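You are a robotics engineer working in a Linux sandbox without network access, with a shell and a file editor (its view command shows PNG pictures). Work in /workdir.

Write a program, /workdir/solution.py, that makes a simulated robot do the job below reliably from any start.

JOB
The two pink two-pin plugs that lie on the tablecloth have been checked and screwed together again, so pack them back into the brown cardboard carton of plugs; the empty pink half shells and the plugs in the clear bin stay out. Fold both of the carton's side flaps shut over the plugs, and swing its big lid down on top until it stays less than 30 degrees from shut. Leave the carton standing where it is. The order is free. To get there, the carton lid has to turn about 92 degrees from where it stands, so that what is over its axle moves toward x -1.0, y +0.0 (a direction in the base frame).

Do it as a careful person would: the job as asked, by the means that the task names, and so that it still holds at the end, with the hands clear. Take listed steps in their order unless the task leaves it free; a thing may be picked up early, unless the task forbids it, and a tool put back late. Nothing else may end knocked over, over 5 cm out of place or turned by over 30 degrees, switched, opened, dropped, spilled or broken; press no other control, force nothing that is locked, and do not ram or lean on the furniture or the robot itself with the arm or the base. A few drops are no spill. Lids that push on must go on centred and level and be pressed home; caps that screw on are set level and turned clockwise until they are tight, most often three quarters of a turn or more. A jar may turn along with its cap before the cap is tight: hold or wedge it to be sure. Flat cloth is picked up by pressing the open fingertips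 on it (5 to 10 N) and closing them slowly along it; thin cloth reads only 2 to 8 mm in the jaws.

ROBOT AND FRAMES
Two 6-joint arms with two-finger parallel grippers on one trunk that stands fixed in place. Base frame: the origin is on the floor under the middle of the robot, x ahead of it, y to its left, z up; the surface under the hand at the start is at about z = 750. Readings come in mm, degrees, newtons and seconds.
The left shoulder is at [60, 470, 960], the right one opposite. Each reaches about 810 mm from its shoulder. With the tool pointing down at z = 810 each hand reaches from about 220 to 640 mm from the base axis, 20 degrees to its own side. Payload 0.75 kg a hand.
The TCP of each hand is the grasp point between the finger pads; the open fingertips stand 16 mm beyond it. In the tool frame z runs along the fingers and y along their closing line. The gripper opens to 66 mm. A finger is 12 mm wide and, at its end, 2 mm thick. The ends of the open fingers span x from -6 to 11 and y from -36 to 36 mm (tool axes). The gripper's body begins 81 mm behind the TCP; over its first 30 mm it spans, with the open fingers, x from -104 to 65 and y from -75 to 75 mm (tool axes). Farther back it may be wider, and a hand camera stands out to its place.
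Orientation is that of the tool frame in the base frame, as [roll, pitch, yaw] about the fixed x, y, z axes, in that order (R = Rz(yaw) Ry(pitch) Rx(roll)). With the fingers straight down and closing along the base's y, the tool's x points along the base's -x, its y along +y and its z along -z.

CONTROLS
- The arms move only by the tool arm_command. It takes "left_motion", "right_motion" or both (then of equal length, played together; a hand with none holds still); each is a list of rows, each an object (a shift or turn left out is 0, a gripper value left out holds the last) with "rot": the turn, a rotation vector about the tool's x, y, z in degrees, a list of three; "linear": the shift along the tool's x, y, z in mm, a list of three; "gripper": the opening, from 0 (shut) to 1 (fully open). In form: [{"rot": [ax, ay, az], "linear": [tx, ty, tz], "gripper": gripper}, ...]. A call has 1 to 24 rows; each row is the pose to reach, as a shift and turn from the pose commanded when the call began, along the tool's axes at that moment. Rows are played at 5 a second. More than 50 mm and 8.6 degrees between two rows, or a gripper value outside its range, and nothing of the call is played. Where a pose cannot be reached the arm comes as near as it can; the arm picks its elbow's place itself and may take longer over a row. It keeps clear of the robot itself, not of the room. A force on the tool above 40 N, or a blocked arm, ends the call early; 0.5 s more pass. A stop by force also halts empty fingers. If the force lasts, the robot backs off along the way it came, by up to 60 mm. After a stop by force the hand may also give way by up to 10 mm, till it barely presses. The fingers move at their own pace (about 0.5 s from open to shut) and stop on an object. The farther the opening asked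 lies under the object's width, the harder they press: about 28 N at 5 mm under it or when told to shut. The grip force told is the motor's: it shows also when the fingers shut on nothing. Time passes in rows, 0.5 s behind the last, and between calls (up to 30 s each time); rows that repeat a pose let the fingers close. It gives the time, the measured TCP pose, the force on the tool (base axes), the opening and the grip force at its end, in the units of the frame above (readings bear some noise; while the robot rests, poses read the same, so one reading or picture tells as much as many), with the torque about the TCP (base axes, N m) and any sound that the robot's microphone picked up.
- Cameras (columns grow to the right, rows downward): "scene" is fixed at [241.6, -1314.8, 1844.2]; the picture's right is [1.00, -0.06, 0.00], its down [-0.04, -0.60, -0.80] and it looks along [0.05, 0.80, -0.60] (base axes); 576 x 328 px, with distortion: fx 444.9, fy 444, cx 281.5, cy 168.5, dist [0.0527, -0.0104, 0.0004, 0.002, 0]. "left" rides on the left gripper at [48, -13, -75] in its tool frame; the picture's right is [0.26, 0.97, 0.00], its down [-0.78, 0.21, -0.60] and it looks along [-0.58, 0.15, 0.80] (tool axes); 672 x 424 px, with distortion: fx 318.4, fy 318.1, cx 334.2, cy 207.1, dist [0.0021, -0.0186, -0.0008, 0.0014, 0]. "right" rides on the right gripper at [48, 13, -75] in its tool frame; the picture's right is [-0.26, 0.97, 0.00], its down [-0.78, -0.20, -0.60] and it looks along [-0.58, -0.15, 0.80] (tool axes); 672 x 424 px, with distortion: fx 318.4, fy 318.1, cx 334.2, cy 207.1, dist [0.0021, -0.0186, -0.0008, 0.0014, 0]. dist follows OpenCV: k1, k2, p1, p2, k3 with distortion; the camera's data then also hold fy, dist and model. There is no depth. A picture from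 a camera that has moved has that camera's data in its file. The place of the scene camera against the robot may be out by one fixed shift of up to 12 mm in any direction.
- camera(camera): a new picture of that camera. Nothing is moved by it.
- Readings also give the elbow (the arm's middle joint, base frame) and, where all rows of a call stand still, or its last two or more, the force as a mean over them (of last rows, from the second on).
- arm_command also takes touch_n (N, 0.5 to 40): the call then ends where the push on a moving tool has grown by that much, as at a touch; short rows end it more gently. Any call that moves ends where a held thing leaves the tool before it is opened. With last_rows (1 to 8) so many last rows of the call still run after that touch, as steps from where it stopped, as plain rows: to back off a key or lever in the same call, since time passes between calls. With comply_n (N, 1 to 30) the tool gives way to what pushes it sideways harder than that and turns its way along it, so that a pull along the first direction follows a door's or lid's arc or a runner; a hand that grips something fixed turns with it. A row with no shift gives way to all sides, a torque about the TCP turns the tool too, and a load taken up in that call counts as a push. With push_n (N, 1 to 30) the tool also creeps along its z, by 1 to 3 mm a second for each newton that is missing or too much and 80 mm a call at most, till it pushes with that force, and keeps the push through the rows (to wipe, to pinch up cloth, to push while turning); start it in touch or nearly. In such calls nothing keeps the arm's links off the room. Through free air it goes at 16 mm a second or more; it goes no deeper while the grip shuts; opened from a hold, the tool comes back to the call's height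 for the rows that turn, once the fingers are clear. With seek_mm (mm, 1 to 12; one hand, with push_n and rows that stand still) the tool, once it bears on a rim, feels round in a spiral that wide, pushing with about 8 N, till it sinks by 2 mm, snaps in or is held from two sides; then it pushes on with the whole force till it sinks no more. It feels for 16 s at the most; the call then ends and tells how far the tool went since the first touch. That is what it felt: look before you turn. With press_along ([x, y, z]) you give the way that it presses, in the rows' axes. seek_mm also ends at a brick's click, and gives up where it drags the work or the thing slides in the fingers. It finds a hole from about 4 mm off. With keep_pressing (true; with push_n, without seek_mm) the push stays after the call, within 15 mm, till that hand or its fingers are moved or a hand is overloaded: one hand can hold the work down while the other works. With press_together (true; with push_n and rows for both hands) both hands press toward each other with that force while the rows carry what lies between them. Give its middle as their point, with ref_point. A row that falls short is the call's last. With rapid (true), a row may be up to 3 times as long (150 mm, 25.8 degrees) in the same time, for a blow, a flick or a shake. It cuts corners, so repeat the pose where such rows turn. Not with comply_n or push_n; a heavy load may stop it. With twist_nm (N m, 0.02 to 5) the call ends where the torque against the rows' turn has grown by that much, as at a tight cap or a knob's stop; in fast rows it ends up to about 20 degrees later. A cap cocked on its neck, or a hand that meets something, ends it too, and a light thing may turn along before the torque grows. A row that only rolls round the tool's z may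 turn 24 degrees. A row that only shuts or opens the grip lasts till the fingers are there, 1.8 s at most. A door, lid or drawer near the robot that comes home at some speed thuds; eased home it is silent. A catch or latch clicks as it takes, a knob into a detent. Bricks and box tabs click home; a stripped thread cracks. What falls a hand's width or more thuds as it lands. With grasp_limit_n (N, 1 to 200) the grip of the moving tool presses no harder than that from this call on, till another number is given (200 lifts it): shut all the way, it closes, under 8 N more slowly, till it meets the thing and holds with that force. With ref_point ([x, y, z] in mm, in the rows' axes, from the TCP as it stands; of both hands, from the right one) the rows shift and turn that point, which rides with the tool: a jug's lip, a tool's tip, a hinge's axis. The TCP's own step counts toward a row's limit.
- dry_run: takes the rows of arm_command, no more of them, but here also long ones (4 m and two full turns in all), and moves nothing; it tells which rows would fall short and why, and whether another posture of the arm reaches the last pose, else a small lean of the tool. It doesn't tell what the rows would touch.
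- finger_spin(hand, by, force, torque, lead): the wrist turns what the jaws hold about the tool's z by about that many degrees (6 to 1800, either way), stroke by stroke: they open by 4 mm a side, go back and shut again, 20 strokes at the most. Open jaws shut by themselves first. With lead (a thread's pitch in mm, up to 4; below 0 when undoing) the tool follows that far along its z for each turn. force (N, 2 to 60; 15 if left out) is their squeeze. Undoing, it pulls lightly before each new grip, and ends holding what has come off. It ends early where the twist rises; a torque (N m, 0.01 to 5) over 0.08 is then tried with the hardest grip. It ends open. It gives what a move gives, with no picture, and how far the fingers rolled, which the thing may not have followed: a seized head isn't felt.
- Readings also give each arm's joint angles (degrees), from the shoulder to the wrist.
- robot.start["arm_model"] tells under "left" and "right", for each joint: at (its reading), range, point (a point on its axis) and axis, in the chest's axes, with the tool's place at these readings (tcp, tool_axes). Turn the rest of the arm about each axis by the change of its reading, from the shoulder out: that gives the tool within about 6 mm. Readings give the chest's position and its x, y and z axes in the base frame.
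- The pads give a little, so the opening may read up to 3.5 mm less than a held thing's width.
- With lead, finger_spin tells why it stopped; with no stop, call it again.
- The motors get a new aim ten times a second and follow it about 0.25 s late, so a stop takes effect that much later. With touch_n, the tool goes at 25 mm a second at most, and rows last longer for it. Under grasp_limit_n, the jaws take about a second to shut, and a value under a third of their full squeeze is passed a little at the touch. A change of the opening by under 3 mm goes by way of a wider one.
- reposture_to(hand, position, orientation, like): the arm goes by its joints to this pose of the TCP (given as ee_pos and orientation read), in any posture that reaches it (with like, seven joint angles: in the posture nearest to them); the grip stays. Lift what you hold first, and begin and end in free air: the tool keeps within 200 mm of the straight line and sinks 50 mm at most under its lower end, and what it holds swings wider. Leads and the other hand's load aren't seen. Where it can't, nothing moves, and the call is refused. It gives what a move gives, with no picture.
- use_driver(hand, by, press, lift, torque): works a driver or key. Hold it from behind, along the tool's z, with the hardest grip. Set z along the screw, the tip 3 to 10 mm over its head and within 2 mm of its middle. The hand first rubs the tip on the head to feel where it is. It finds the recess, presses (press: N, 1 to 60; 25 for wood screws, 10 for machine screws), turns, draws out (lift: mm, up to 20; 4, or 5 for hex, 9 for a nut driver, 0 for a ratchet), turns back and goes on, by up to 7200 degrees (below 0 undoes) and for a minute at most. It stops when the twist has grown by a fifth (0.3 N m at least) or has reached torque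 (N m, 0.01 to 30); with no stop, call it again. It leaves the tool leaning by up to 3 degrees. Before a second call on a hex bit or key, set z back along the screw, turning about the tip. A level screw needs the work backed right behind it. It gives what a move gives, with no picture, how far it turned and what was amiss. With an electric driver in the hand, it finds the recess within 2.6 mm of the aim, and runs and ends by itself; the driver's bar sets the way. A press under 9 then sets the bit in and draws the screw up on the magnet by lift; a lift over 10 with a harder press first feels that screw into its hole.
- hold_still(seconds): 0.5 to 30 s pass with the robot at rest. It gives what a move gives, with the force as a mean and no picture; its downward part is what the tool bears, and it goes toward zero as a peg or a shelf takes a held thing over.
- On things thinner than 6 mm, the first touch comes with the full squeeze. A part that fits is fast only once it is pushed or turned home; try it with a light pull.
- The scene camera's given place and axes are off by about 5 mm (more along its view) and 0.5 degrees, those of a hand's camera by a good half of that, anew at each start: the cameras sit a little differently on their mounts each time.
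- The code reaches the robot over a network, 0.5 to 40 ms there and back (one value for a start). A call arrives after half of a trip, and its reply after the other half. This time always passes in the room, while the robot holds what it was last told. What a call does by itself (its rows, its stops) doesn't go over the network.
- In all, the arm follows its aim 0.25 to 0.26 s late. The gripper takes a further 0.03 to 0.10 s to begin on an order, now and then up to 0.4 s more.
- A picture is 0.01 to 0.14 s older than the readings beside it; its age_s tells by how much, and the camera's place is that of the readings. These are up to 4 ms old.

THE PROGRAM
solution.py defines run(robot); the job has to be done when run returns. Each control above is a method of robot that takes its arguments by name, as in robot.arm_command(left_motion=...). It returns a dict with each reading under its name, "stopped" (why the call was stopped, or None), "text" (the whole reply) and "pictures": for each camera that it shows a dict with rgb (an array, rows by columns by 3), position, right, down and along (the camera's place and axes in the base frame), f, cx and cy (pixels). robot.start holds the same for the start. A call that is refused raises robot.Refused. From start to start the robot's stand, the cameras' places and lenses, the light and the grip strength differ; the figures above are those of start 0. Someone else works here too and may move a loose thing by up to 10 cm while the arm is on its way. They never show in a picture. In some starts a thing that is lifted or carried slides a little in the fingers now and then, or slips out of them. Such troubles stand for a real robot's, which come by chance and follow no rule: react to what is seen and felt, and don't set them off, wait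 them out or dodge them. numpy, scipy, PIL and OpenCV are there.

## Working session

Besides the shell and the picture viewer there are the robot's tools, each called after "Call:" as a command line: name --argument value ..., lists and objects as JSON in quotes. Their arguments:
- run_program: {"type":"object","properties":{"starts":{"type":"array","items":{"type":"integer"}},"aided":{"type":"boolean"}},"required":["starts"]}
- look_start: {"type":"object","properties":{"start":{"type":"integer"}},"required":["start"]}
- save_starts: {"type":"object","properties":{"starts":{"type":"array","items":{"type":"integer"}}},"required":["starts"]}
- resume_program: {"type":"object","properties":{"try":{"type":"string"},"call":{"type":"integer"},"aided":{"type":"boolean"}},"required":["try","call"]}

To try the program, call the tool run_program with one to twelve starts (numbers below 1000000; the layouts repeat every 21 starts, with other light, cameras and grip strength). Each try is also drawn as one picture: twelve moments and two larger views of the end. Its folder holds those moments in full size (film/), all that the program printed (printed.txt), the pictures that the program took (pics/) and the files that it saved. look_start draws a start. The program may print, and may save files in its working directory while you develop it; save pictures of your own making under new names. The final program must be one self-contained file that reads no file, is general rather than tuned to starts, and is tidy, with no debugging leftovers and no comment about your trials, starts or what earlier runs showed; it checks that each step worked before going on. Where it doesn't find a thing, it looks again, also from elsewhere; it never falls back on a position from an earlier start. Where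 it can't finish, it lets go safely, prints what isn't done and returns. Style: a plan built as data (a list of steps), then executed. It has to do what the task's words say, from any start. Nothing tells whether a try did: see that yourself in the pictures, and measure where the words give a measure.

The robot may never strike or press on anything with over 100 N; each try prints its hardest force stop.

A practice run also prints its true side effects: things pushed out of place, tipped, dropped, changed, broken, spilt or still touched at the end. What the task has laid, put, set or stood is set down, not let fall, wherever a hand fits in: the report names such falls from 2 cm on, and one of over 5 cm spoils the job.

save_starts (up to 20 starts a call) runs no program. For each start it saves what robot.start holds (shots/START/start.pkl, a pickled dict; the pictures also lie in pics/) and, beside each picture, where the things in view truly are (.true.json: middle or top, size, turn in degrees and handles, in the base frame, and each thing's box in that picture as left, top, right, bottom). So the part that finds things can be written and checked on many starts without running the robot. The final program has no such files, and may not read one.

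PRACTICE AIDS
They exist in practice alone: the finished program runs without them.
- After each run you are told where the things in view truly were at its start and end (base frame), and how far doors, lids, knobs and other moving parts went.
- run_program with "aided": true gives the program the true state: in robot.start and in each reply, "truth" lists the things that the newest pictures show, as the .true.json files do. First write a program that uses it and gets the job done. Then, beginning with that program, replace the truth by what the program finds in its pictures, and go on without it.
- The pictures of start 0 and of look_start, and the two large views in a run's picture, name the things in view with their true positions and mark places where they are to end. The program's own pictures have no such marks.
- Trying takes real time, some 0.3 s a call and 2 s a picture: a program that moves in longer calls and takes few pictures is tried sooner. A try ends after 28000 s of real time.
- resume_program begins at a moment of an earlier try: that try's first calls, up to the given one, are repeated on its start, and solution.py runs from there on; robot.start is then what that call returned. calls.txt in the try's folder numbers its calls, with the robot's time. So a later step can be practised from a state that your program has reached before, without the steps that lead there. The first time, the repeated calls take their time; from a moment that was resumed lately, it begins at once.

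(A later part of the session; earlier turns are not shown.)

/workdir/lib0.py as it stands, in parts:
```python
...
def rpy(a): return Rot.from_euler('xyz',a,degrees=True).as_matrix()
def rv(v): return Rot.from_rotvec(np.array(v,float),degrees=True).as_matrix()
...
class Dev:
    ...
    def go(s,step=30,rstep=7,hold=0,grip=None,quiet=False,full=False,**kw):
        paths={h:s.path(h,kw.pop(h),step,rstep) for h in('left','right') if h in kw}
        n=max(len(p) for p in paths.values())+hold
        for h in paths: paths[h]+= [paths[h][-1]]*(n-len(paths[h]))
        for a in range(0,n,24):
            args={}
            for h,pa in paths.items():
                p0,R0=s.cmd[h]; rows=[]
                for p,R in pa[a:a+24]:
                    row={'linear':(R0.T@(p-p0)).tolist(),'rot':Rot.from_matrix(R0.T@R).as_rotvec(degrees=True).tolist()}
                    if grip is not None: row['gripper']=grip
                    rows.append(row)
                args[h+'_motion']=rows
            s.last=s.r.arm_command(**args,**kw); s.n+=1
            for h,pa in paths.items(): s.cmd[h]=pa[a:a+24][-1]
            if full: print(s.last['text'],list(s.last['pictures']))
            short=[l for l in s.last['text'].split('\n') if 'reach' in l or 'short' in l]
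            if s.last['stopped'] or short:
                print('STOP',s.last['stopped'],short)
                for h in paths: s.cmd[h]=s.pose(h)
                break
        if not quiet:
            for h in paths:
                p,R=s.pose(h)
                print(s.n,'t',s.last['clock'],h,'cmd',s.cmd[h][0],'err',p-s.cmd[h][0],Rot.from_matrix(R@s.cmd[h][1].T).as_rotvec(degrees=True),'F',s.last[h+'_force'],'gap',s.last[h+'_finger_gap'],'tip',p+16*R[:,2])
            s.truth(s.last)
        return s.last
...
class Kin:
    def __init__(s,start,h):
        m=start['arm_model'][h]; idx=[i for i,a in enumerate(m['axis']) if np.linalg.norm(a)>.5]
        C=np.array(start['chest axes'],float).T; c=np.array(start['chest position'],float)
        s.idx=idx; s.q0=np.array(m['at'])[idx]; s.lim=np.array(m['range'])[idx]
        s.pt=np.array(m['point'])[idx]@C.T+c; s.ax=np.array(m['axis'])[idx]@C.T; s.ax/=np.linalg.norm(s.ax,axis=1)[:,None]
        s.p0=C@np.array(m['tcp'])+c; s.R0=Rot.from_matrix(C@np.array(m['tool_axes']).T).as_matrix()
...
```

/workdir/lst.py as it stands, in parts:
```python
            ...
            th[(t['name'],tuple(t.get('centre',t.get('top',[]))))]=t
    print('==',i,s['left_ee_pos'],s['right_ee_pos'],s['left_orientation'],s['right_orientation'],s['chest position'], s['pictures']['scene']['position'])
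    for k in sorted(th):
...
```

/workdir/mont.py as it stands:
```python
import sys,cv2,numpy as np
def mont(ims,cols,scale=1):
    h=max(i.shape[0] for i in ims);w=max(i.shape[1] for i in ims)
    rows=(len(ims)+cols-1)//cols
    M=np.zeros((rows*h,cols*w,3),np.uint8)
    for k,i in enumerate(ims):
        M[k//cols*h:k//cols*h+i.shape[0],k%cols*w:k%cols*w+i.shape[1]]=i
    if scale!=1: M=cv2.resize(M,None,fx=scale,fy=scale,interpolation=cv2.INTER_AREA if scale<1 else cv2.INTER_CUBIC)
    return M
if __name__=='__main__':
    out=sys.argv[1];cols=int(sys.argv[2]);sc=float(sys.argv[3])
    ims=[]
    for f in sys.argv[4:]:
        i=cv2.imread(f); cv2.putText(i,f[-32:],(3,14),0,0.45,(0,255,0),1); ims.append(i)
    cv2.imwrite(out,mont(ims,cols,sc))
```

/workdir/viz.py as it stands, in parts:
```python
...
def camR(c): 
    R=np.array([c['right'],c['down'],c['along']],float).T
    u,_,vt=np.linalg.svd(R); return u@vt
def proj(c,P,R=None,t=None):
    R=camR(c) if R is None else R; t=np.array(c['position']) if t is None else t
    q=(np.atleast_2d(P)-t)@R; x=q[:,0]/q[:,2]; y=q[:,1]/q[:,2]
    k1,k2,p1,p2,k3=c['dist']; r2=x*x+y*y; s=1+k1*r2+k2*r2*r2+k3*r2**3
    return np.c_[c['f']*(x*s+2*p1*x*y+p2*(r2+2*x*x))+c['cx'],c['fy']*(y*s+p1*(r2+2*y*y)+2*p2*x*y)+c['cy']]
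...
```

Call:
run_program --starts '[3,4,14]' --aided true

```text
start 3: the program ran to its end; ended at 52 s after 55 calls; force stops 0; side effects: none; picture: runs/006_start3/film.png
truly, at the start (base frame, mm): upper-row plug middle [450.0, -272.0, 754.0], turned 0.0 degrees; upper-row plug middle [350.0, -272.0, 754.0], turned 0.0 degrees; narrow carton flap middle [454.0, -147.0, 863.0], turned to 103.2 degrees (shut 0.0, open 120.0); wide carton flap middle [453.0, 49.0, 868.0], turned to 105.4 degrees (shut 0.0, open 120.0); carton lid middle [528.0, -47.0, 900.0], turned to 106.6 degrees (shut 0.0, open 150.0); carton lock tab middle [391.0, -59.0, 843.0], turned to 165.1 degrees (shut 0.0, open 120.0); new pink plug middle [429.0, 18.0, 795.0], turned -90.0 degrees; plug cover middle [350.0, -272.0, 762.0], turned 0.0 degrees; new pink plug middle [429.0, -10.0, 795.0], turned -90.0 degrees; new pink plug middle [430.0, -124.0, 795.0], turned -90.0 degrees; plug pin middle [344.0, -249.0, 757.0], turned 0.0 degrees; plug pin middle [356.0, -249.0, 757.0], turned 0.0 degrees; new pink plug middle [429.0, -38.0, 795.0], turned -90.0 degrees; new pink plug middle [430.0, -95.0, 795.0], turned -90.0 degrees; new pink plug middle [430.0, -66.0, 795.0], turned -90.0 degrees; plug cover middle [450.0, -272.0, 762.0], turned 0.0 degrees
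truly, at the end (base frame, mm): upper-row plug middle [450.0, -272.0, 754.0], turned 0.0 degrees; plug carton top [454.0, -50.0, 752.0], turned -90.0 degrees; upper-row plug middle [350.0, -272.0, 754.0], turned 0.0 degrees; narrow carton flap middle [454.0, -147.0, 863.0], turned to 103.2 degrees (shut 0.0, open 120.0); wide carton flap middle [453.0, 49.0, 868.0], turned to 105.4 degrees (shut 0.0, open 120.0); carton lid middle [528.0, -47.0, 900.0], turned to 106.6 degrees (shut 0.0, open 150.0); carton lock tab middle [391.0, -59.0, 843.0], turned to 165.1 degrees (shut 0.0, open 120.0); new pink plug middle [430.0, -66.0, 795.0], turned -90.0 degrees; new pink plug middle [429.0, -38.0, 795.0], turned -90.0 degrees; new pink plug middle [430.0, -95.0, 795.0], turned -90.0 degrees; new pink plug middle [429.0, -10.0, 795.0], turned -90.0 degrees; new pink plug middle [430.0, -124.0, 795.0], turned -90.0 degrees; new pink plug middle [429.0, 18.0, 795.0], turned -90.0 degrees; cardboard divider middle [453.0, -51.0, 786.0], turned -90.0 degrees; plug carton middle [454.0, -50.0, 796.0], turned -90.0 degrees; plug cover middle [350.0, -272.0, 762.0], turned 0.0 degrees
truly, parts that move: narrow carton flap turns from 0 (shut) to 120 (open) degrees: 103.2 at the start, 103.2 to 103.2 on the way, 103.2 at the end; wide carton flap turns from 0 (shut) to 120 (open) degrees: 105.4 at the start, 105.4 to 105.4 on the way, 105.4 at the end; carton lid turns from 0 (shut) to 150 (open) degrees: 106.6 at the start, 106.6 to 106.6 on the way, 106.6 at the end; carton lock tab turns from 0 (shut) to 120 (open) degrees: 165.1 at the start, 165.1 to 165.1 on the way, 165.1 at the end
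.5, 7.6] gap 66.1 tip [ 353.4 -271.   848. ]
35 t 29.9 right cmd [ 350.  -276.1  819.5] err [4.1 3.  5.6] [ 0.5 -0.7  0. ] F [4.8, 1.2, 7.1] gap 66.1 tip [ 354.3 -268.8  809.7]
37 t 30.8 right cmd [ 350.  -276.1  794.5] err [3.5 3.2 4.6] [ 0.5 -0.6  0.1] F [3.5, 0.1, 6.9] gap 66.1 tip [ 353.6 -268.6  783.7]
    truth {'narrow': 103.2, 'wide f': 105.4, 'lid': 106.6}[[510.0, -50.0, 843.0]][([350.0, -272.0, 762.0], 0.0, 0), ([450.0, -272.0, 762.0], 0.0, 0)]
39 t 32.5 right cmd [ 350.  -276.1  915.5] err [-5.   0.3 -8.7] [-0.4  1.3  0. ] F [-0.5, -1.3, -12.0] gap 66.1 tip [ 344.7 -271.8  891.3]
    truth {'narrow': 103.2, 'wide f': 105.4, 'lid': 106.6, 'lock t': 165.1}[[510.0, -50.0, 843.0]][([350.0, -272.0, 762.0], 0.0, 0), ([450.0, -272.0, 762.0], 0.0, 0)]
40 t 35.9 right cmd [ 330. -300. 1050.] err [-0.1 -1.2 -4.7] [-0.3  0.5  0.2] F [-3.8, -4.3, -9.5] gap 66.1 tip [ 329.8 -301.3 1029.3]
skip left c0 [ 330.4  -50.8 1035.5]
41 t 38.8 left cmd [ 336.1   14.2 1040.6] err [ 1.9  1.9 -0.4] [0.2 0.1 0.1] F [-14.0, 25.1, -11.2] gap 65.7 tip [ 338.    16.2 1024.2]
    truth {'narrow': 103.2, 'wide f': 105.4, 'lid': 106.6, 'lock t': 165.1}[[510.0, -50.0, 843.0]][([350.0, -272.0, 762.0], 0.0, 0)]
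skip left c2 [369.2  -4.1 981.8]
43 t 40.9 left cmd [ 416.    78.8 1040.6] err [ 0.3 -1.7 -5.9] [0.6 0.8 0.1] F [-14.0, 14.1, -11.3] gap 65.7 tip [ 416.1   77.3 1018.7]
skip left c4 [ 453.2   25.1 1025.9]
45 t 42.3 left cmd [417.5 121.7 993.3] err [  0.7  -1.4 -10.6] [ 0.9  1.4 -0.3] F [18.8, -15.9, 3.1] gap 65.7 tip [417.8 116.4 967.2]
47 t 43.6 left cmd [428.   71.3 945.9] err [-1.8  3.5  3. ] [ 0.   0.4 -0.1] F [-15.8, 15.8, -2.0] gap 65.7 tip [426.1  70.7 933.4]
skip left c7 [ 482.9   70.  1023.8]
49 t 46.0 left cmd [ 300.  230. 1050.] err [ 1.6 -3.8 -3.5] [0.1 0.4 0.2] F [11.5, -10.8, 3.6] gap 65.7 tip [ 301.5  220.8 1031.5]
    truth {'narrow': 103.2, 'wide f': 105.4, 'lid': 106.6, 'lock t': 165.1}[[510.0, -50.0, 843.0]][([350.0, -272.0, 762.0], 0.0, 0), ([450.0, -272.0, 762.0], 0.0, 0)]
50 t 48.5 left cmd [ 300.  190. 1000.] err [-2.8 -0.4  6.2] [-0.7 -0.6 -0.3] F [2.0, -0.7, 7.0] gap 65.7 tip [297.2 177.2 996.1]
50 t 48.5 right cmd [300. -60. 960.] err [ 5.  -0.3  2.2] [-0.2 -0.3  0.1] F [-10.1, -18.4, -5.4] gap 66.1 tip [305.1 -60.4 946.2]
    truth {'narrow': 103.2, 'wide f': 105.4, 'lid': 106.6, 'lock t': 165.1}[[510.0, -50.0, 843.0]][]
53 t 51.8 right cmd [300. -60. 960.] err [ 1.4  0.  -1.5] [-0.4 -0.2 -0.2] F [-5.7, -9.4, -3.4] gap 66.1 tip [301.5 -60.1 942.5]

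start 4: the program ran to its end; ended at 54 s after 57 calls; force stops 0; side effects: none; picture: runs/006_start4/film.png
truly, at the start (base frame, mm): upper-row plug middle [450.0, -222.0, 754.0], turned 0.0 degrees; upper-row plug middle [350.0, -222.0, 754.0], turned 0.0 degrees; narrow carton flap middle [454.0, -97.0, 863.0], turned to 103.2 degrees (shut 0.0, open 120.0); wide carton flap middle [453.0, 99.0, 868.0], turned to 105.4 degrees (shut 0.0, open 120.0); carton lid middle [528.0, 2.0, 900.0], turned to 106.6 degrees (shut 0.0, open 150.0); carton lock tab middle [391.0, -9.0, 843.0], turned to 165.1 degrees (shut 0.0, open 120.0); new pink plug middle [429.0, 68.0, 795.0], turned -90.0 degrees; new pink plug middle [429.0, 40.0, 795.0], turned -90.0 degrees; new pink plug middle [429.0, 12.0, 795.0], turned -90.0 degrees; plug cover middle [350.0, -222.0, 762.0], turned 0.0 degrees; new pink plug middle [430.0, -16.0, 795.0], turned -90.0 degrees; new pink plug middle [430.0, -74.0, 795.0], turned -90.0 degrees; plug pin middle [344.0, -199.0, 757.0], turned 0.0 degrees; plug pin middle [356.0, -199.0, 757.0], turned 0.0 degrees; new pink plug middle [430.0, -45.0, 795.0], turned -90.0 degrees; cardboard divider middle [453.0, -1.0, 786.0], turned -90.0 degrees
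truly, at the end (base frame, mm): upper-row plug middle [450.0, -222.0, 754.0], turned 0.0 degrees; upper-row plug middle [350.0, -222.0, 754.0], turned 0.0 degrees; narrow carton flap middle [454.0, -97.0, 863.0], turned to 103.2 degrees (shut 0.0, open 120.0); wide carton flap middle [453.0, 99.0, 868.0], turned to 105.4 degrees (shut 0.0, open 120.0); carton lid middle [528.0, 2.0, 900.0], turned to 106.6 degrees (shut 0.0, open 150.0); carton lock tab middle [391.0, -9.0, 843.0], turned to 165.1 degrees (shut 0.0, open 120.0); new pink plug middle [430.0, -45.0, 795.0], turned -90.0 degrees; new pink plug middle [430.0, -74.0, 795.0], turned -90.0 degrees; new pink plug middle [430.0, -16.0, 795.0], turned -90.0 degrees; new pink plug middle [429.0, 12.0, 795.0], turned -90.0 degrees; new pink plug middle [429.0, 40.0, 795.0], turned -90.0 degrees; cardboard divider middle [453.0, -1.0, 786.0], turned -90.0 degrees; new pink plug middle [429.0, 68.0, 795.0], turned -90.0 degrees; plug carton middle [454.0, 0.0, 796.0], turned -90.0 degrees; plug cover middle [350.0, -222.0, 762.0], turned 0.0 degrees; plug cover middle [450.0, -222.0, 762.0], turned 0.0 degrees
truly, parts that move: narrow carton flap turns from 0 (shut) to 120 (open) degrees: 103.2 at the start, 103.2 to 103.2 on the way, 103.2 at the end; wide carton flap turns from 0 (shut) to 120 (open) degrees: 105.4 at the start, 105.4 to 105.4 on the way, 105.4 at the end; carton lid turns from 0 (shut) to 150 (open) degrees: 106.6 at the start, 106.6 to 106.6 on the way, 106.6 at the end; carton lock tab turns from 0 (shut) to 120 (open) degrees: 165.1 at the start, 165.1 to 165.1 on the way, 165.1 at the end
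, 0), ([450.0, -222.0, 762.0], 0.0, 0)]
31 t 26.4 right cmd [ 350.  -226.1  859.5] err [2.2 0.4 6.9] [ 0.6 -0.5 -0.2] F [1.6, -0.7, 6.2] gap 66.0 tip [ 352.3 -221.4  851. ]
33 t 27.6 right cmd [ 350.  -226.1  819.5] err [2.3 1.2 7.5] [ 0.6 -0.6 -0.2] F [2.6, 0.7, 6.5] gap 66.0 tip [ 352.5 -220.6  811.6]
35 t 28.6 right cmd [ 350.  -226.1  794.5] err [2.2 1.5 7.1] [ 0.7 -0.6 -0.3] F [3.3, 1.2, 6.2] gap 66.0 tip [ 352.4 -220.3  786.2]
37 t 30.3 right cmd [ 350.  -226.1  915.5] err [ -4.   -1.4 -10.3] [-0.6  1.2  0.1] F [-0.1, -0.2, -10.1] gap 66.0 tip [ 345.7 -223.5  889.7]
38 t 33.7 right cmd [ 330. -300. 1050.] err [-0.2 -0.3 -8. ] [-0.4  1.1  0.4] F [-0.9, 1.1, -9.3] gap 66.0 tip [ 329.5 -300.4 1026. ]
39 t 36.8 left cmd [ 330.4   -0.8 1035.5] err [1.8 2.2 2.7] [-0.3 -0.1  0.1] F [-12.6, 23.5, -10.7] gap 66.3 tip [ 332.2   -1.5 1022.5]
    truth {'narrow': 103.2, 'wide f': 105.4, 'lid': 106.6, 'lock t': 165.1}[[510.0, 0.0, 843.0]][([350.0, -222.0, 762.0], 0.0, 0)]
41 t 39.0 left cmd [ 336.1   64.2 1040.6] err [  1.4  -4.3 -12.2] [0.7 0.9 0.4] F [14.9, -22.7, 5.3] gap 66.3 tip [ 337.3   60.1 1012.4]
43 t 40.4 left cmd [369.2  45.9 981.8] err [-3.1  0.7  3. ] [-0.2  0.2  0.4] F [-11.9, 15.5, -4.2] gap 66.3 tip [366.   46.5 968.8]
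45 t 42.5 left cmd [ 416.   128.8 1040.6] err [  1.1  -2.3 -14.3] [0.9 1.4 0.3] F [2.5, -2.3, -6.4] gap 66.3 tip [ 416.7  126.7 1010.3]
skip left c4 [ 453.2   75.1 1025.9]
47 t 43.9 left cmd [417.5 171.7 993.3] err [-0.3 -1.5 -9.2] [0.4 1.2 0.2] F [15.1, -12.2, 2.6] gap 66.3 tip [416.9 166.2 968.6]
49 t 45.3 left cmd [428.  121.3 945.9] err [-1.2  3.   2.5] [-0.3  0.3  0. ] F [-13.1, 11.6, -1.8] gap 66.3 tip [426.7 120.1 933. ]
skip left c7 [ 482.9  120.  1023.8]
51 t 47.5 left cmd [ 300.  230. 1050.] err [ 1.9 -1.1 -3. ] [-0.3  0.5 -0.2] F [9.8, -9.3, 3.6] gap 66.3 tip [ 301.8  223.3 1032. ]
    truth {'narrow': 103.2, 'wide f': 105.4, 'lid': 106.6, 'lock t': 165.1}[[510.0, 0.0, 843.0]][([350.0, -222.0, 762.0], 0.0, 0), ([450.0, -222.0, 762.0], 0.0, 0)]
52 t 50.0 left cmd [ 300.  190. 1000.] err [-1.1 -0.2  5.4] [-0.7 -0.6 -0.2] F [-0.1, -0.4, 6.3] gap 66.3 tip [299.  177.4 995.3]
52 t 50.0 right cmd [300. -60. 960.] err [ 0.9 -1.5  0.4] [ 0.2 -0.2 -0.1] F [-9.1, -16.9, -3.7] gap 66.0 tip [301.  -61.4 944.4]
    truth {'narrow': 103.2, 'wide f': 105.4, 'lid': 106.6, 'lock t': 165.1}[[510.0, 0.0, 843.0]][]
55 t 53.4 right cmd [300. -60. 960.] err [ 1.  -1.1  1.1] [-0.  -0.2 -0.4] F [1.2, -0.6, 2.6] gap 66.0 tip [301.1 -61.1 945.1]

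start 14: the program ran to its end; ended at 52 s after 53 calls; force stops 0; side effects: none; picture: runs/006_start14/film.png
truly, at the start (base frame, mm): upper-row plug middle [450.0, -172.0, 754.0], turned 0.0 degrees; upper-row plug middle [350.0, -172.0, 754.0], turned 0.0 degrees; narrow carton flap middle [454.0, -47.0, 863.0], turned to 103.2 degrees (shut 0.0, open 120.0); wide carton flap middle [453.0, 149.0, 868.0], turned to 105.4 degrees (shut 0.0, open 120.0); carton lid middle [528.0, 53.0, 900.0], turned to 106.6 degrees (shut 0.0, open 150.0); carton lock tab middle [391.0, 41.0, 843.0], turned to 165.1 degrees (shut 0.0, open 120.0); new pink plug middle [429.0, 118.0, 795.0], turned -90.0 degrees; new pink plug middle [429.0, 90.0, 795.0], turned -90.0 degrees; new pink plug middle [429.0, 62.0, 795.0], turned -90.0 degrees; plug cover middle [350.0, -172.0, 762.0], turned 0.0 degrees; new pink plug middle [430.0, 34.0, 795.0], turned -90.0 degrees; plug pin middle [344.0, -149.0, 757.0], turned 0.0 degrees; plug pin middle [356.0, -149.0, 757.0], turned 0.0 degrees; new pink plug middle [430.0, 5.0, 795.0], turned -90.0 degrees; cardboard divider middle [453.0, 49.0, 786.0], turned -90.0 degrees; plug carton middle [454.0, 50.0, 796.0], turned -90.0 degrees
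truly, at the end (base frame, mm): upper-row plug middle [450.0, -172.0, 754.0], turned 0.0 degrees; upper-row plug middle [350.0, -172.0, 754.0], turned 0.0 degrees; narrow carton flap middle [454.0, -47.0, 863.0], turned to 103.2 degrees (shut 0.0, open 120.0); wide carton flap middle [453.0, 149.0, 868.0], turned to 105.4 degrees (shut 0.0, open 120.0); carton lid middle [528.0, 53.0, 900.0], turned to 106.6 degrees (shut 0.0, open 150.0); carton lock tab middle [391.0, 41.0, 843.0], turned to 165.1 degrees (shut 0.0, open 120.0); new pink plug middle [430.0, -24.0, 795.0], turned -90.0 degrees; new pink plug middle [430.0, 5.0, 795.0], turned -90.0 degrees; new pink plug middle [430.0, 34.0, 795.0], turned -90.0 degrees; plug cover middle [350.0, -172.0, 762.0], turned 0.0 degrees; new pink plug middle [429.0, 62.0, 795.0], turned -90.0 degrees; new pink plug middle [429.0, 90.0, 795.0], turned -90.0 degrees; cardboard divider middle [453.0, 49.0, 786.0], turned -90.0 degrees; plug carton middle [454.0, 50.0, 796.0], turned -90.0 degrees; new pink plug middle [429.0, 118.0, 795.0], turned -90.0 degrees; plug pin middle [444.0, -149.0, 757.0], turned 0.0 degrees
truly, parts that move: narrow carton flap turns from 0 (shut) to 120 (open) degrees: 103.2 at the start, 103.2 to 103.2 on the way, 103.2 at the end; wide carton flap turns from 0 (shut) to 120 (open) degrees: 105.4 at the start, 105.4 to 105.4 on the way, 105.4 at the end; carton lid turns from 0 (shut) to 150 (open) degrees: 106.6 at the start, 106.6 to 106.6 on the way, 106.6 at the end; carton lock tab turns from 0 (shut) to 120 (open) degrees: 165.1 at the start, 165.1 to 165.1 on the way, 165.1 at the end
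6  811.2]
29 t 25.1 right cmd [ 350.  -176.1  794.5] err [0.4 3.4 7.1] [ 0.7 -0.2  0. ] F [2.8, 1.8, 5.8] gap 66.0 tip [ 350.4 -168.4  786.2]
31 t 26.8 right cmd [ 350.  -176.1  915.5] err [ -3.3  -2.1 -10. ] [-0.6  1.4  0.2] F [1.0, 0.8, -9.4] gap 66.0 tip [ 346.3 -174.2  890. ]
32 t 30.2 right cmd [ 330. -300. 1050.] err [-0.4  0.6 -7.6] [-0.2  1.2  0.5] F [1.3, 1.7, -8.3] gap 66.0 tip [ 329.3 -299.5 1026.4]
33 t 32.9 left cmd [ 330.4   49.2 1035.5] err [0.9 3.  1.6] [-0.2 -0.2  0.1] F [-11.1, 17.2, -8.4] gap 65.9 tip [ 331.4   49.4 1021.4]
    truth {'narrow': 103.2, 'wide f': 105.4, 'lid': 106.6, 'lock t': 165.1}[[510.0, 50.0, 843.0]][([350.0, -172.0, 762.0], 0.0, 0)]
35 t 35.1 left cmd [ 336.1  114.2 1040.6] err [  1.   -4.5 -10. ] [0.6 0.6 0.3] F [12.9, -17.7, 4.0] gap 65.9 tip [ 336.9  109.9 1014.6]
37 t 36.5 left cmd [369.2  95.9 981.8] err [-2.2  0.5  3.1] [-0.   0.1  0.2] F [-12.4, 14.5, -4.2] gap 65.9 tip [367.   96.4 968.9]
39 t 38.7 left cmd [ 416.   178.8 1040.6] err [  0.7  -2.  -14. ] [0.8 1.6 0. ] F [-3.6, 2.4, -8.2] gap 65.9 tip [ 416.3  177.  1010.6]
skip left c4 [ 453.2  125.1 1025.9]
41 t 40.1 left cmd [417.5 221.7 993.3] err [ 1.2 -1.  -8.3] [ 0.5  1.4 -0.3] F [15.9, -9.6, 2.2] gap 65.9 tip [418.3 216.7 969.5]
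43 t 41.5 left cmd [428.  171.3 945.9] err [-2.5  2.2  1.7] [-0.2  0.4 -0.1] F [-12.6, 9.7, -1.0] gap 65.9 tip [425.4 169.3 932.2]
45 t 43.3 left cmd [ 482.9  170.  1023.8] err [0.3 1.6 2.8] [-0.5  0.2  0.4] F [-21.9, 15.4, -10.6] gap 65.9 tip [ 483.2  171.5 1010.6]
47 t 45.5 left cmd [ 300.  230. 1050.] err [ 1.6  0.6 -3.3] [ 0.   0.8 -0.6] F [12.0, -8.8, 6.5] gap 65.9 tip [ 301.3  225.1 1031.7]
    truth {'narrow': 103.2, 'wide f': 105.4, 'lid': 106.6, 'lock t': 165.1}[[510.0, 50.0, 843.0]][([350.0, -172.0, 762.0], 0.0, 0), ([450.0, -172.0, 762.0], 0.0, 0)]
48 t 48.0 left cmd [ 300.  190. 1000.] err [-1.7  0.4  6. ] [-0.6 -0.4 -0.5] F [1.6, 0.2, 6.2] gap 65.9 tip [298.3 178.  995.8]
48 t 48.0 right cmd [300. -60. 960.] err [ 0.3 -1.9  3.6] [0.3 0.  0. ] F [-7.3, -16.1, -4.1] gap 66.0 tip [300.3 -61.8 947.6]
    truth {'narrow': 103.2, 'wide f': 105.4, 'lid': 106.6, 'lock t': 165.1}[[510.0, 50.0, 843.0]][([350.0, -172.0, 762.0], 0.0, 0)]
    truth {'narrow': 103.2, 'wide f': 105.4, 'lid': 106.6, 'lock t': 165.1}[[510.0, 50.0, 843.0]][([350.0, -172.0, 762.0], 0.0, 0), ([450.0, -172.0, 762.0], 0.0, 0)]
51 t 51.5 right cmd [300. -60. 960.] err [-0.2 -0.4  2.8] [ 0.3 -0.1 -0.3] F [-3.7, -5.7, -0.5] gap 66.0 tip [299.8 -60.3 946.8]
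```

```bash
cd /workdir; python3 - <<'E'
from viz import *
log=pickle.load(open('runs/006_start4/log.pkl','rb'))
print([(i,l[0],l[1][0]) for i,l in enumerate(log)])
def im(i):
    m=log[i][2]['pictures'][log[i][1]]['rgb'][:,:,::-1].copy(); cv2.putText(m,f'{i} {log[i][0]} {log[i][1]}',(3,18),0,.7,(0,255,0),2); return m
cv2.imwrite('v/a.png',mont([im(i) for i in range(3,len(log)) if log[i][1]!='scene'],5,.55))
E
```

```text
[(0, 'start', 's'), (1, 'start', 'l'), (2, 'start', 'r'), (3, 'c0', 'r'), (4, 'c1', 'r'), (5, 'c2', 'r'), (6, 'c3', 'r'), (7, 'c4', 'r'), (8, 'c5', 'r'), (9, 'c7', 'r'), (10, 'c8', 'r'), (11, 'c9', 'r'), (12, 'p450_0', 'r'), (13, 'p450_1', 'r'), (14, 'p450_2', 'r'), (15, 'p450_3', 'r'), (16, 'p350_0', 'r'), (17, 'p350_1', 'r'), (18, 'p350_2', 'r'), (19, 'p350_3', 'r'), (20, 'c0', 'l'), (21, 'c1', 'l'), (22, 'c2', 'l'), (23, 'c3', 'l'), (24, 'c5', 'l'), (25, 'c6', 'l'), (26, 'hand0', 'l'), (27, 'hand0', 's'), (28, 'hand1', 'l'), (29, 'hand1', 's')]
```

View /workdir/v/a.png

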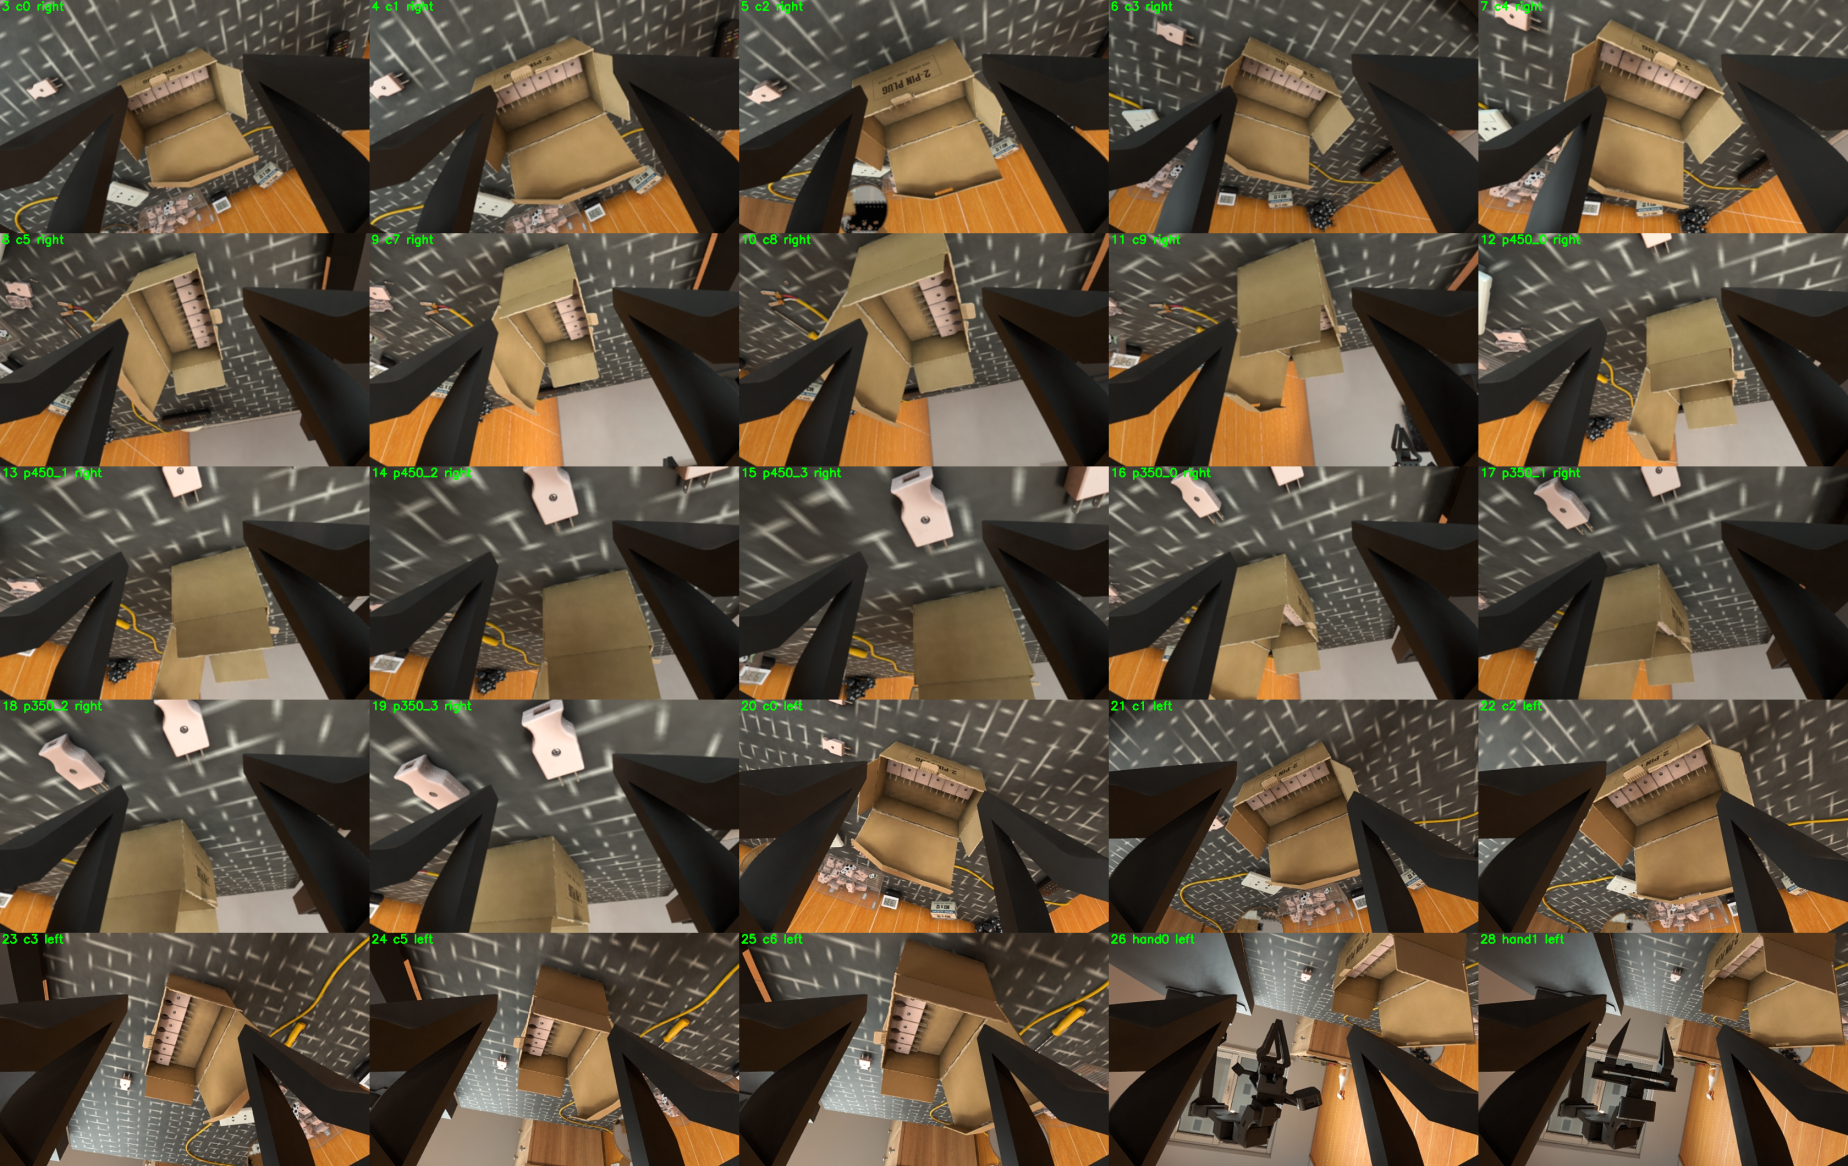

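```bash
cd /workdir; python3 - <<'E'
from viz import *
from lib0 import rpy
log=pickle.load(open('runs/006_start4/log.pkl','rb'))
ims=[]
for i,ax,off in((26,0,33),(26,0,0),(28,1,0)):
    r=log[i][2];c=r['pictures']['left'];p=np.array(r['right_ee_pos']);R=rpy(r['right_orientation'])
    print(p,c['position'])
    s=2.6
    a,b=np.meshgrid(np.arange(-130,100,1/s),np.arange(-210,40,1/s))
    Q=np.zeros(a.shape+(3,));Q[...,ax]=a;Q[...,2]=b;Q[...,1-ax]=off
    u=proj(c,Q.reshape(-1,3)@R.T+p).reshape(a.shape+(2,)).astype(np.float32)
    m=cv2.remap(c['rgb'][:,:,::-1],u[...,0],u[...,1],cv2.INTER_CUBIC); m=(255*(m/255.)**.55).astype(np.uint8)
    for g in range(-120,100,20): cv2.line(m,(int((g+130)*s),0),(int((g+130)*s),999),(0,160,0),1); cv2.putText(m,str(g),(int((g+130)*s),12),0,.4,(0,255,255))
    for g in range(-200,40,20): cv2.line(m,(0,int((g+210)*s)),(999,int((g+210)*s)),(0,160,0),1); cv2.putText(m,str(g),(0,int((g+210)*s)),0,.4,(0,255,255))
    ims.append(m)
cv2.imwrite('v/a.png',mont(ims[1:],2))
E
```

```text
[300.9 -61.5 960.4] [ 286.8  279.7 1014. ]
[300.9 -61.5 960.4] [ 286.8  279.7 1014. ]
[301.  -61.1 961.1] [ 286.6  280.  1013.4]
```

View /workdir/v/a.png

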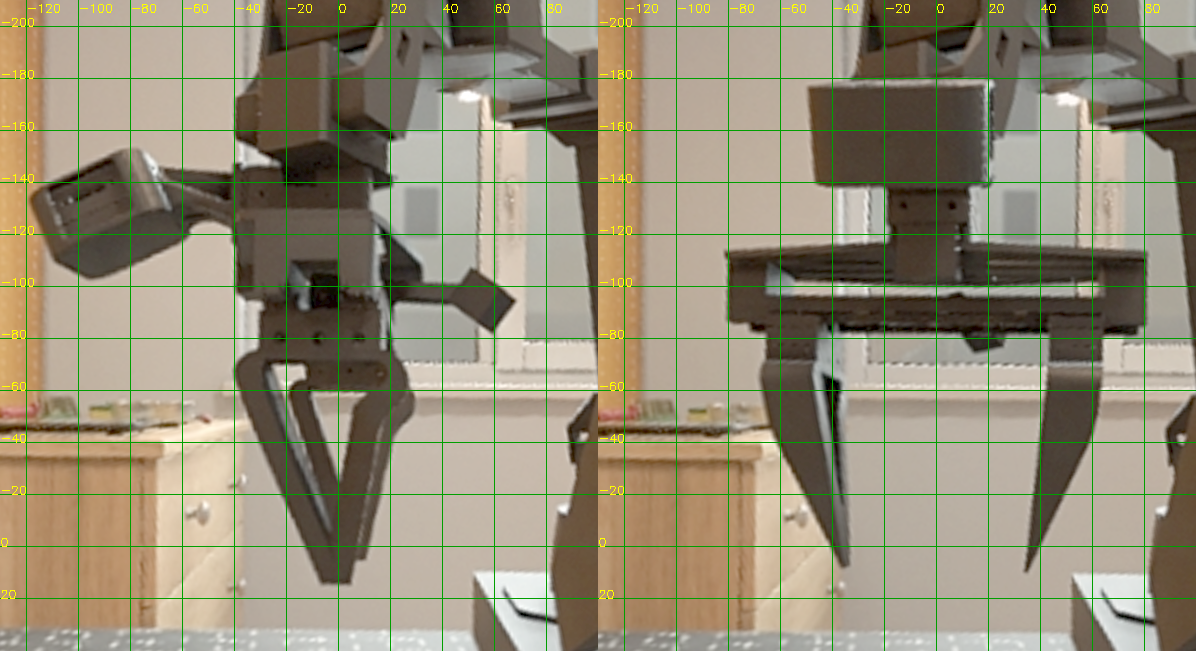

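```bash
cd /workdir; python3 - <<'E'
from viz import *
log=pickle.load(open('runs/006_start4/log.pkl','rb'))
def crop(i,x0,y0,w,h,s=2.2):
    m=log[i][2]['pictures'][log[i][1]]['rgb'][y0:y0+h,x0:x0+w,::-1]; m=(255*(m/255.)**.75).astype(np.uint8)
    m=cv2.resize(m,None,fx=s,fy=s,interpolation=cv2.INTER_CUBIC)
    for g in range((x0//50+1)*50,x0+w,50):
        for k in range((y0//50+1)*50,y0+h,50):
            cv2.drawMarker(m,(int((g-x0+.5)*s),int((k-y0+.5)*s)),(0,255,0),0,7)
        cv2.putText(m,str(g),(int((g-x0)*s)-12,12),0,.45,(0,255,255))
    for k in range((y0//50+1)*50,y0+h,50): cv2.putText(m,str(k),(0,int((k-y0)*s)+5),0,.45,(0,255,255))
    return m
cv2.imwrite('v/a.png',mont([crop(4,170,50,350,340),crop(22,170,35,350,340),crop(5,170,50,350,340),crop(10,130,0,350,360)],2))
E
```

```text
(no output)
```

View /workdir/v/a.png

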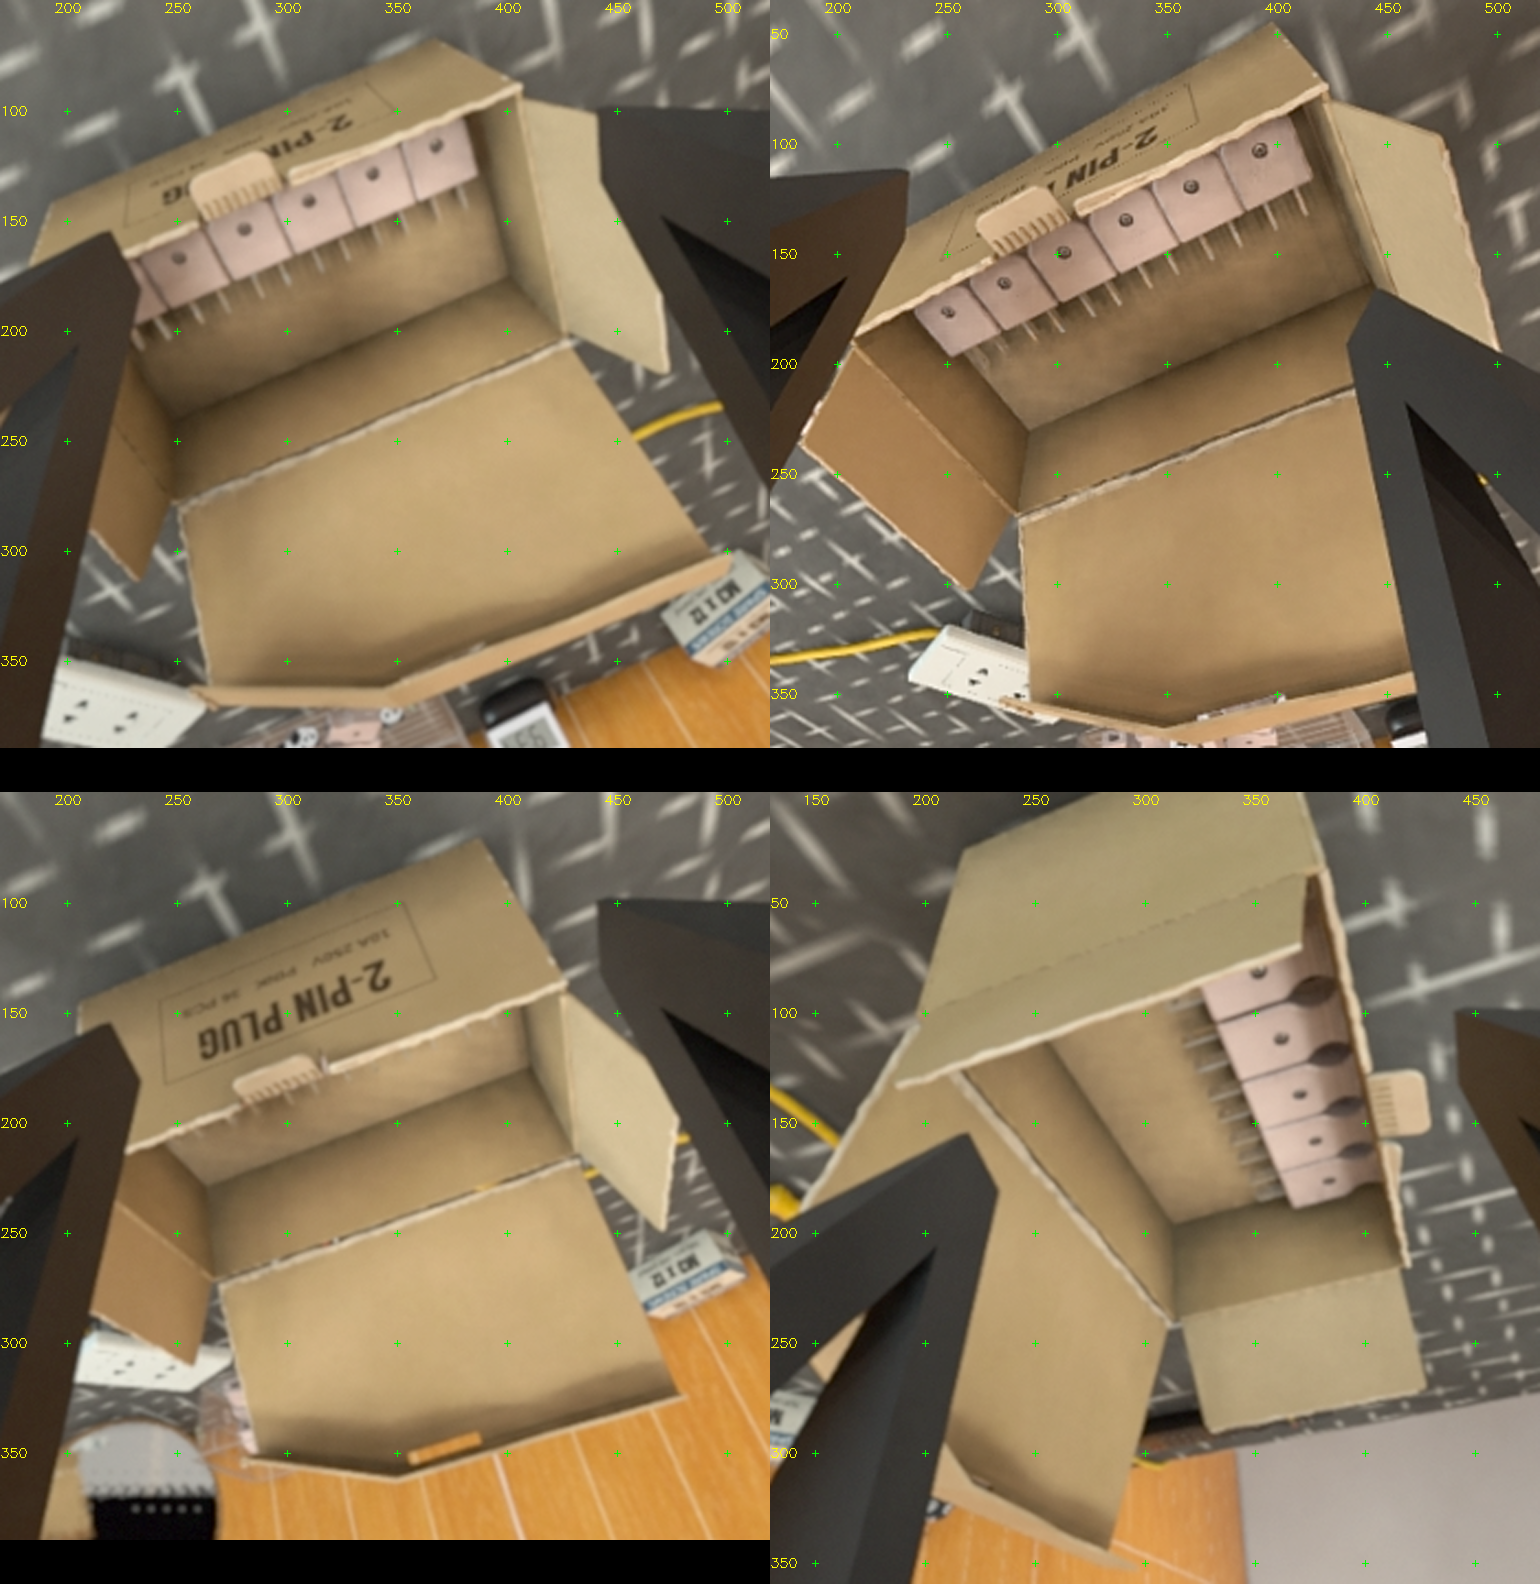

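```bash
cd /workdir; python3 - <<'E'
from viz import *
from lib0 import rpy,rv
from scipy.optimize import least_squares
log=pickle.load(open('runs/006_start4/log.pkl','rb'))
T={4:((170,50),(0,0),dict(fbp=(438,39),ftp=(520,86),fbm=(50,205),btm=(172,500),btp=(574,338),nb=(137,581),wb=(667,373),lmid=(385,708),lm=(213,708))),
22:((170,35),(770,0),dict(fbp=(1273,22),ftp=(1328,87),ftm=(852,338),btm=(1015,517),nf=(801,443),nb=(971,591),wf=(1443,136),lmid=(1165,742),lm=(1033,716))),
5:((170,50),(0,792),dict(fbp=(479,839),ftp=(567,985),fbm=(79,1003),btm=(214,1281),btp=(582,1156),nb=(193,1365),wb=(665,1230),wf=(679,1121),lp=(686,1396),lmid=(398,1481),lm=(256,1463))),
10:((130,0),(770,792),dict(bbm=(964,850),ftm=(1323,866),ftp=(1410,1267),btp=(1172,1327),nb=(897,1087),nf=(1301,947),wb=(1210,1433),wf=(1425,1389),lp=(1108,1565),lmid=(935,1495)))}
P=dict(fbp=(398,92.5,750),fbm=(398,-92.5,750),bbm=(510,-92.5,750),ftp=(398,92.5,842),ftm=(398,-92.5,842),btm=(509,-91.5,842),btp=(509,91.5,842),nb=(507,-101,884),nf=(401,-101,884),wb=(507,105,894),wf=(401,105,894),lp=(542,92,950),lmid=(542,-40,950),lm=(535,-92,925))
names=list(P);P0=np.array([P[n] for n in names],float);w=np.array([2]*7+[.02]*7)[:,None]
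def poses(x):
    for k,i in enumerate(T):
        c=log[i][2]['pictures'][log[i][1]]; yield i,c,rv(x[6*k:6*k+3])@camR(c),c['position']+x[6*k+3:6*k+6]
def res(x):
    Q=P0+x[24:].reshape(-1,3);r=[]
    for i,c,R,t in poses(x):
        o,ti,d=T[i]
        for n,m in d.items(): r+=list(proj(c,Q[names.index(n)],R,t)[0]-(np.array(o)+(np.array(m)+.5-ti)/2.2-.5))
    return np.r_[r,((Q-P0)*w).ravel()]
s=least_squares(res,np.zeros(24+P0.size),loss='soft_l1');print(np.std(s.fun))
Q=P0+s.x[24:].reshape(-1,3)
for n,q in zip(names,Q):
    e=''
    if n[0]=='l': a=np.radians(106.6); v=q-[510,0,843]; e=(v@[-np.cos(a),0,np.sin(a)],v@[np.sin(a),0,np.cos(a)])
    if n[0]=='n': e=np.hypot(q[1]+91.5,q[2]-842)
    if n[0]=='w': e=np.hypot(q[1]-91.5,q[2]-842)
    print(n,q,np.round(e,1) if e!='' else '')
for i,c,R,t in poses(s.x):
    h=log[i][1];r=log[i][2];p=np.array(r[h+'_ee_pos']);Rt=rpy(r[h+'_orientation']);D=R@camR(c).T
    print(i,'cam in tool',Rt.T@(c['position']-p),'rot err(tool)',Rt.T@Rot.from_matrix(D).as_rotvec(degrees=True),'tcp err',t+D@(p-c['position'])-p)
E
```

```text
0.9380264620332424
fbp [398.   92.4 750. ] 
fbm [398.1 -92.6 750.1] 
bbm [509.8 -92.5 749.9] 
ftp [397.9  92.5 841.8] 
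ftm [398.5 -92.3 842. ] 
btm [508.6 -91.8 841.9] 
btp [509.1  92.1 842.3] 
nb [ 499.  -101.7  884.1] 43.3
nf [ 407.9 -102.7  885.8] 45.2
wb [499.4 107.3 891.6] 52.1
wf [404.7 105.4 894.5] 54.3
lp [542.4  94.1 944.2] [106.3   2.2]
lmid [530.7 -29.8 948.3] [106.8 -10.2]
lm [532.6 -89.7 923.3] [83.4 -1.2]
4 cam in tool [ 48.7  11.9 -75.2] rot err(tool) [-3.3 -0.6  3.8] tcp err [-0.1 10.8  0.7]
22 cam in tool [ 49.  -11.4 -73.2] rot err(tool) [-0.7  0.4 -1.3] tcp err [ 1.3 -6.   1.2]
5 cam in tool [ 48.5  11.8 -75.1] rot err(tool) [-2.5 -0.1  4.4] tcp err [-4.1 13.4 -2.9]
10 cam in tool [ 49.1  12.9 -74.9] rot err(tool) [ 1.6 -3.6  4.2] tcp err [ 0.6 12.5  3. ]
```

```bash
cd /workdir; cat > col.py <<'E'
from viz import *
def chroma(rgb):
    L=np.log(cv2.GaussianBlur(rgb.astype(np.float32),(0,0),.7)+6)
    return L[...,0]-L[...,1],L[...,1]-L[...,2],L.mean(2)
E
python3 - <<'E'
from col import *
ims=[]
for s,c in [(0,'right'),(3,'right'),(6,'left'),(8,'left'),(10,'scene'),(13,'left'),(16,'scene'),(18,'right'),(19,'scene'),(20,'right')]:
    st=pickle.load(open(f'shots/{s}/start.pkl','rb'));rgb=st['pictures'][c]['rgb']
    a,b,l=chroma(rgb)
    m=np.clip(np.dstack([128+0*a,80+b*200,80+a*350]),0,255).astype(np.uint8)
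    ims+=[rgb[:,:,::-1],m]
cv2.imwrite('v/a.png',mont(ims,4,.62))
E
```

```text
(no output)
```

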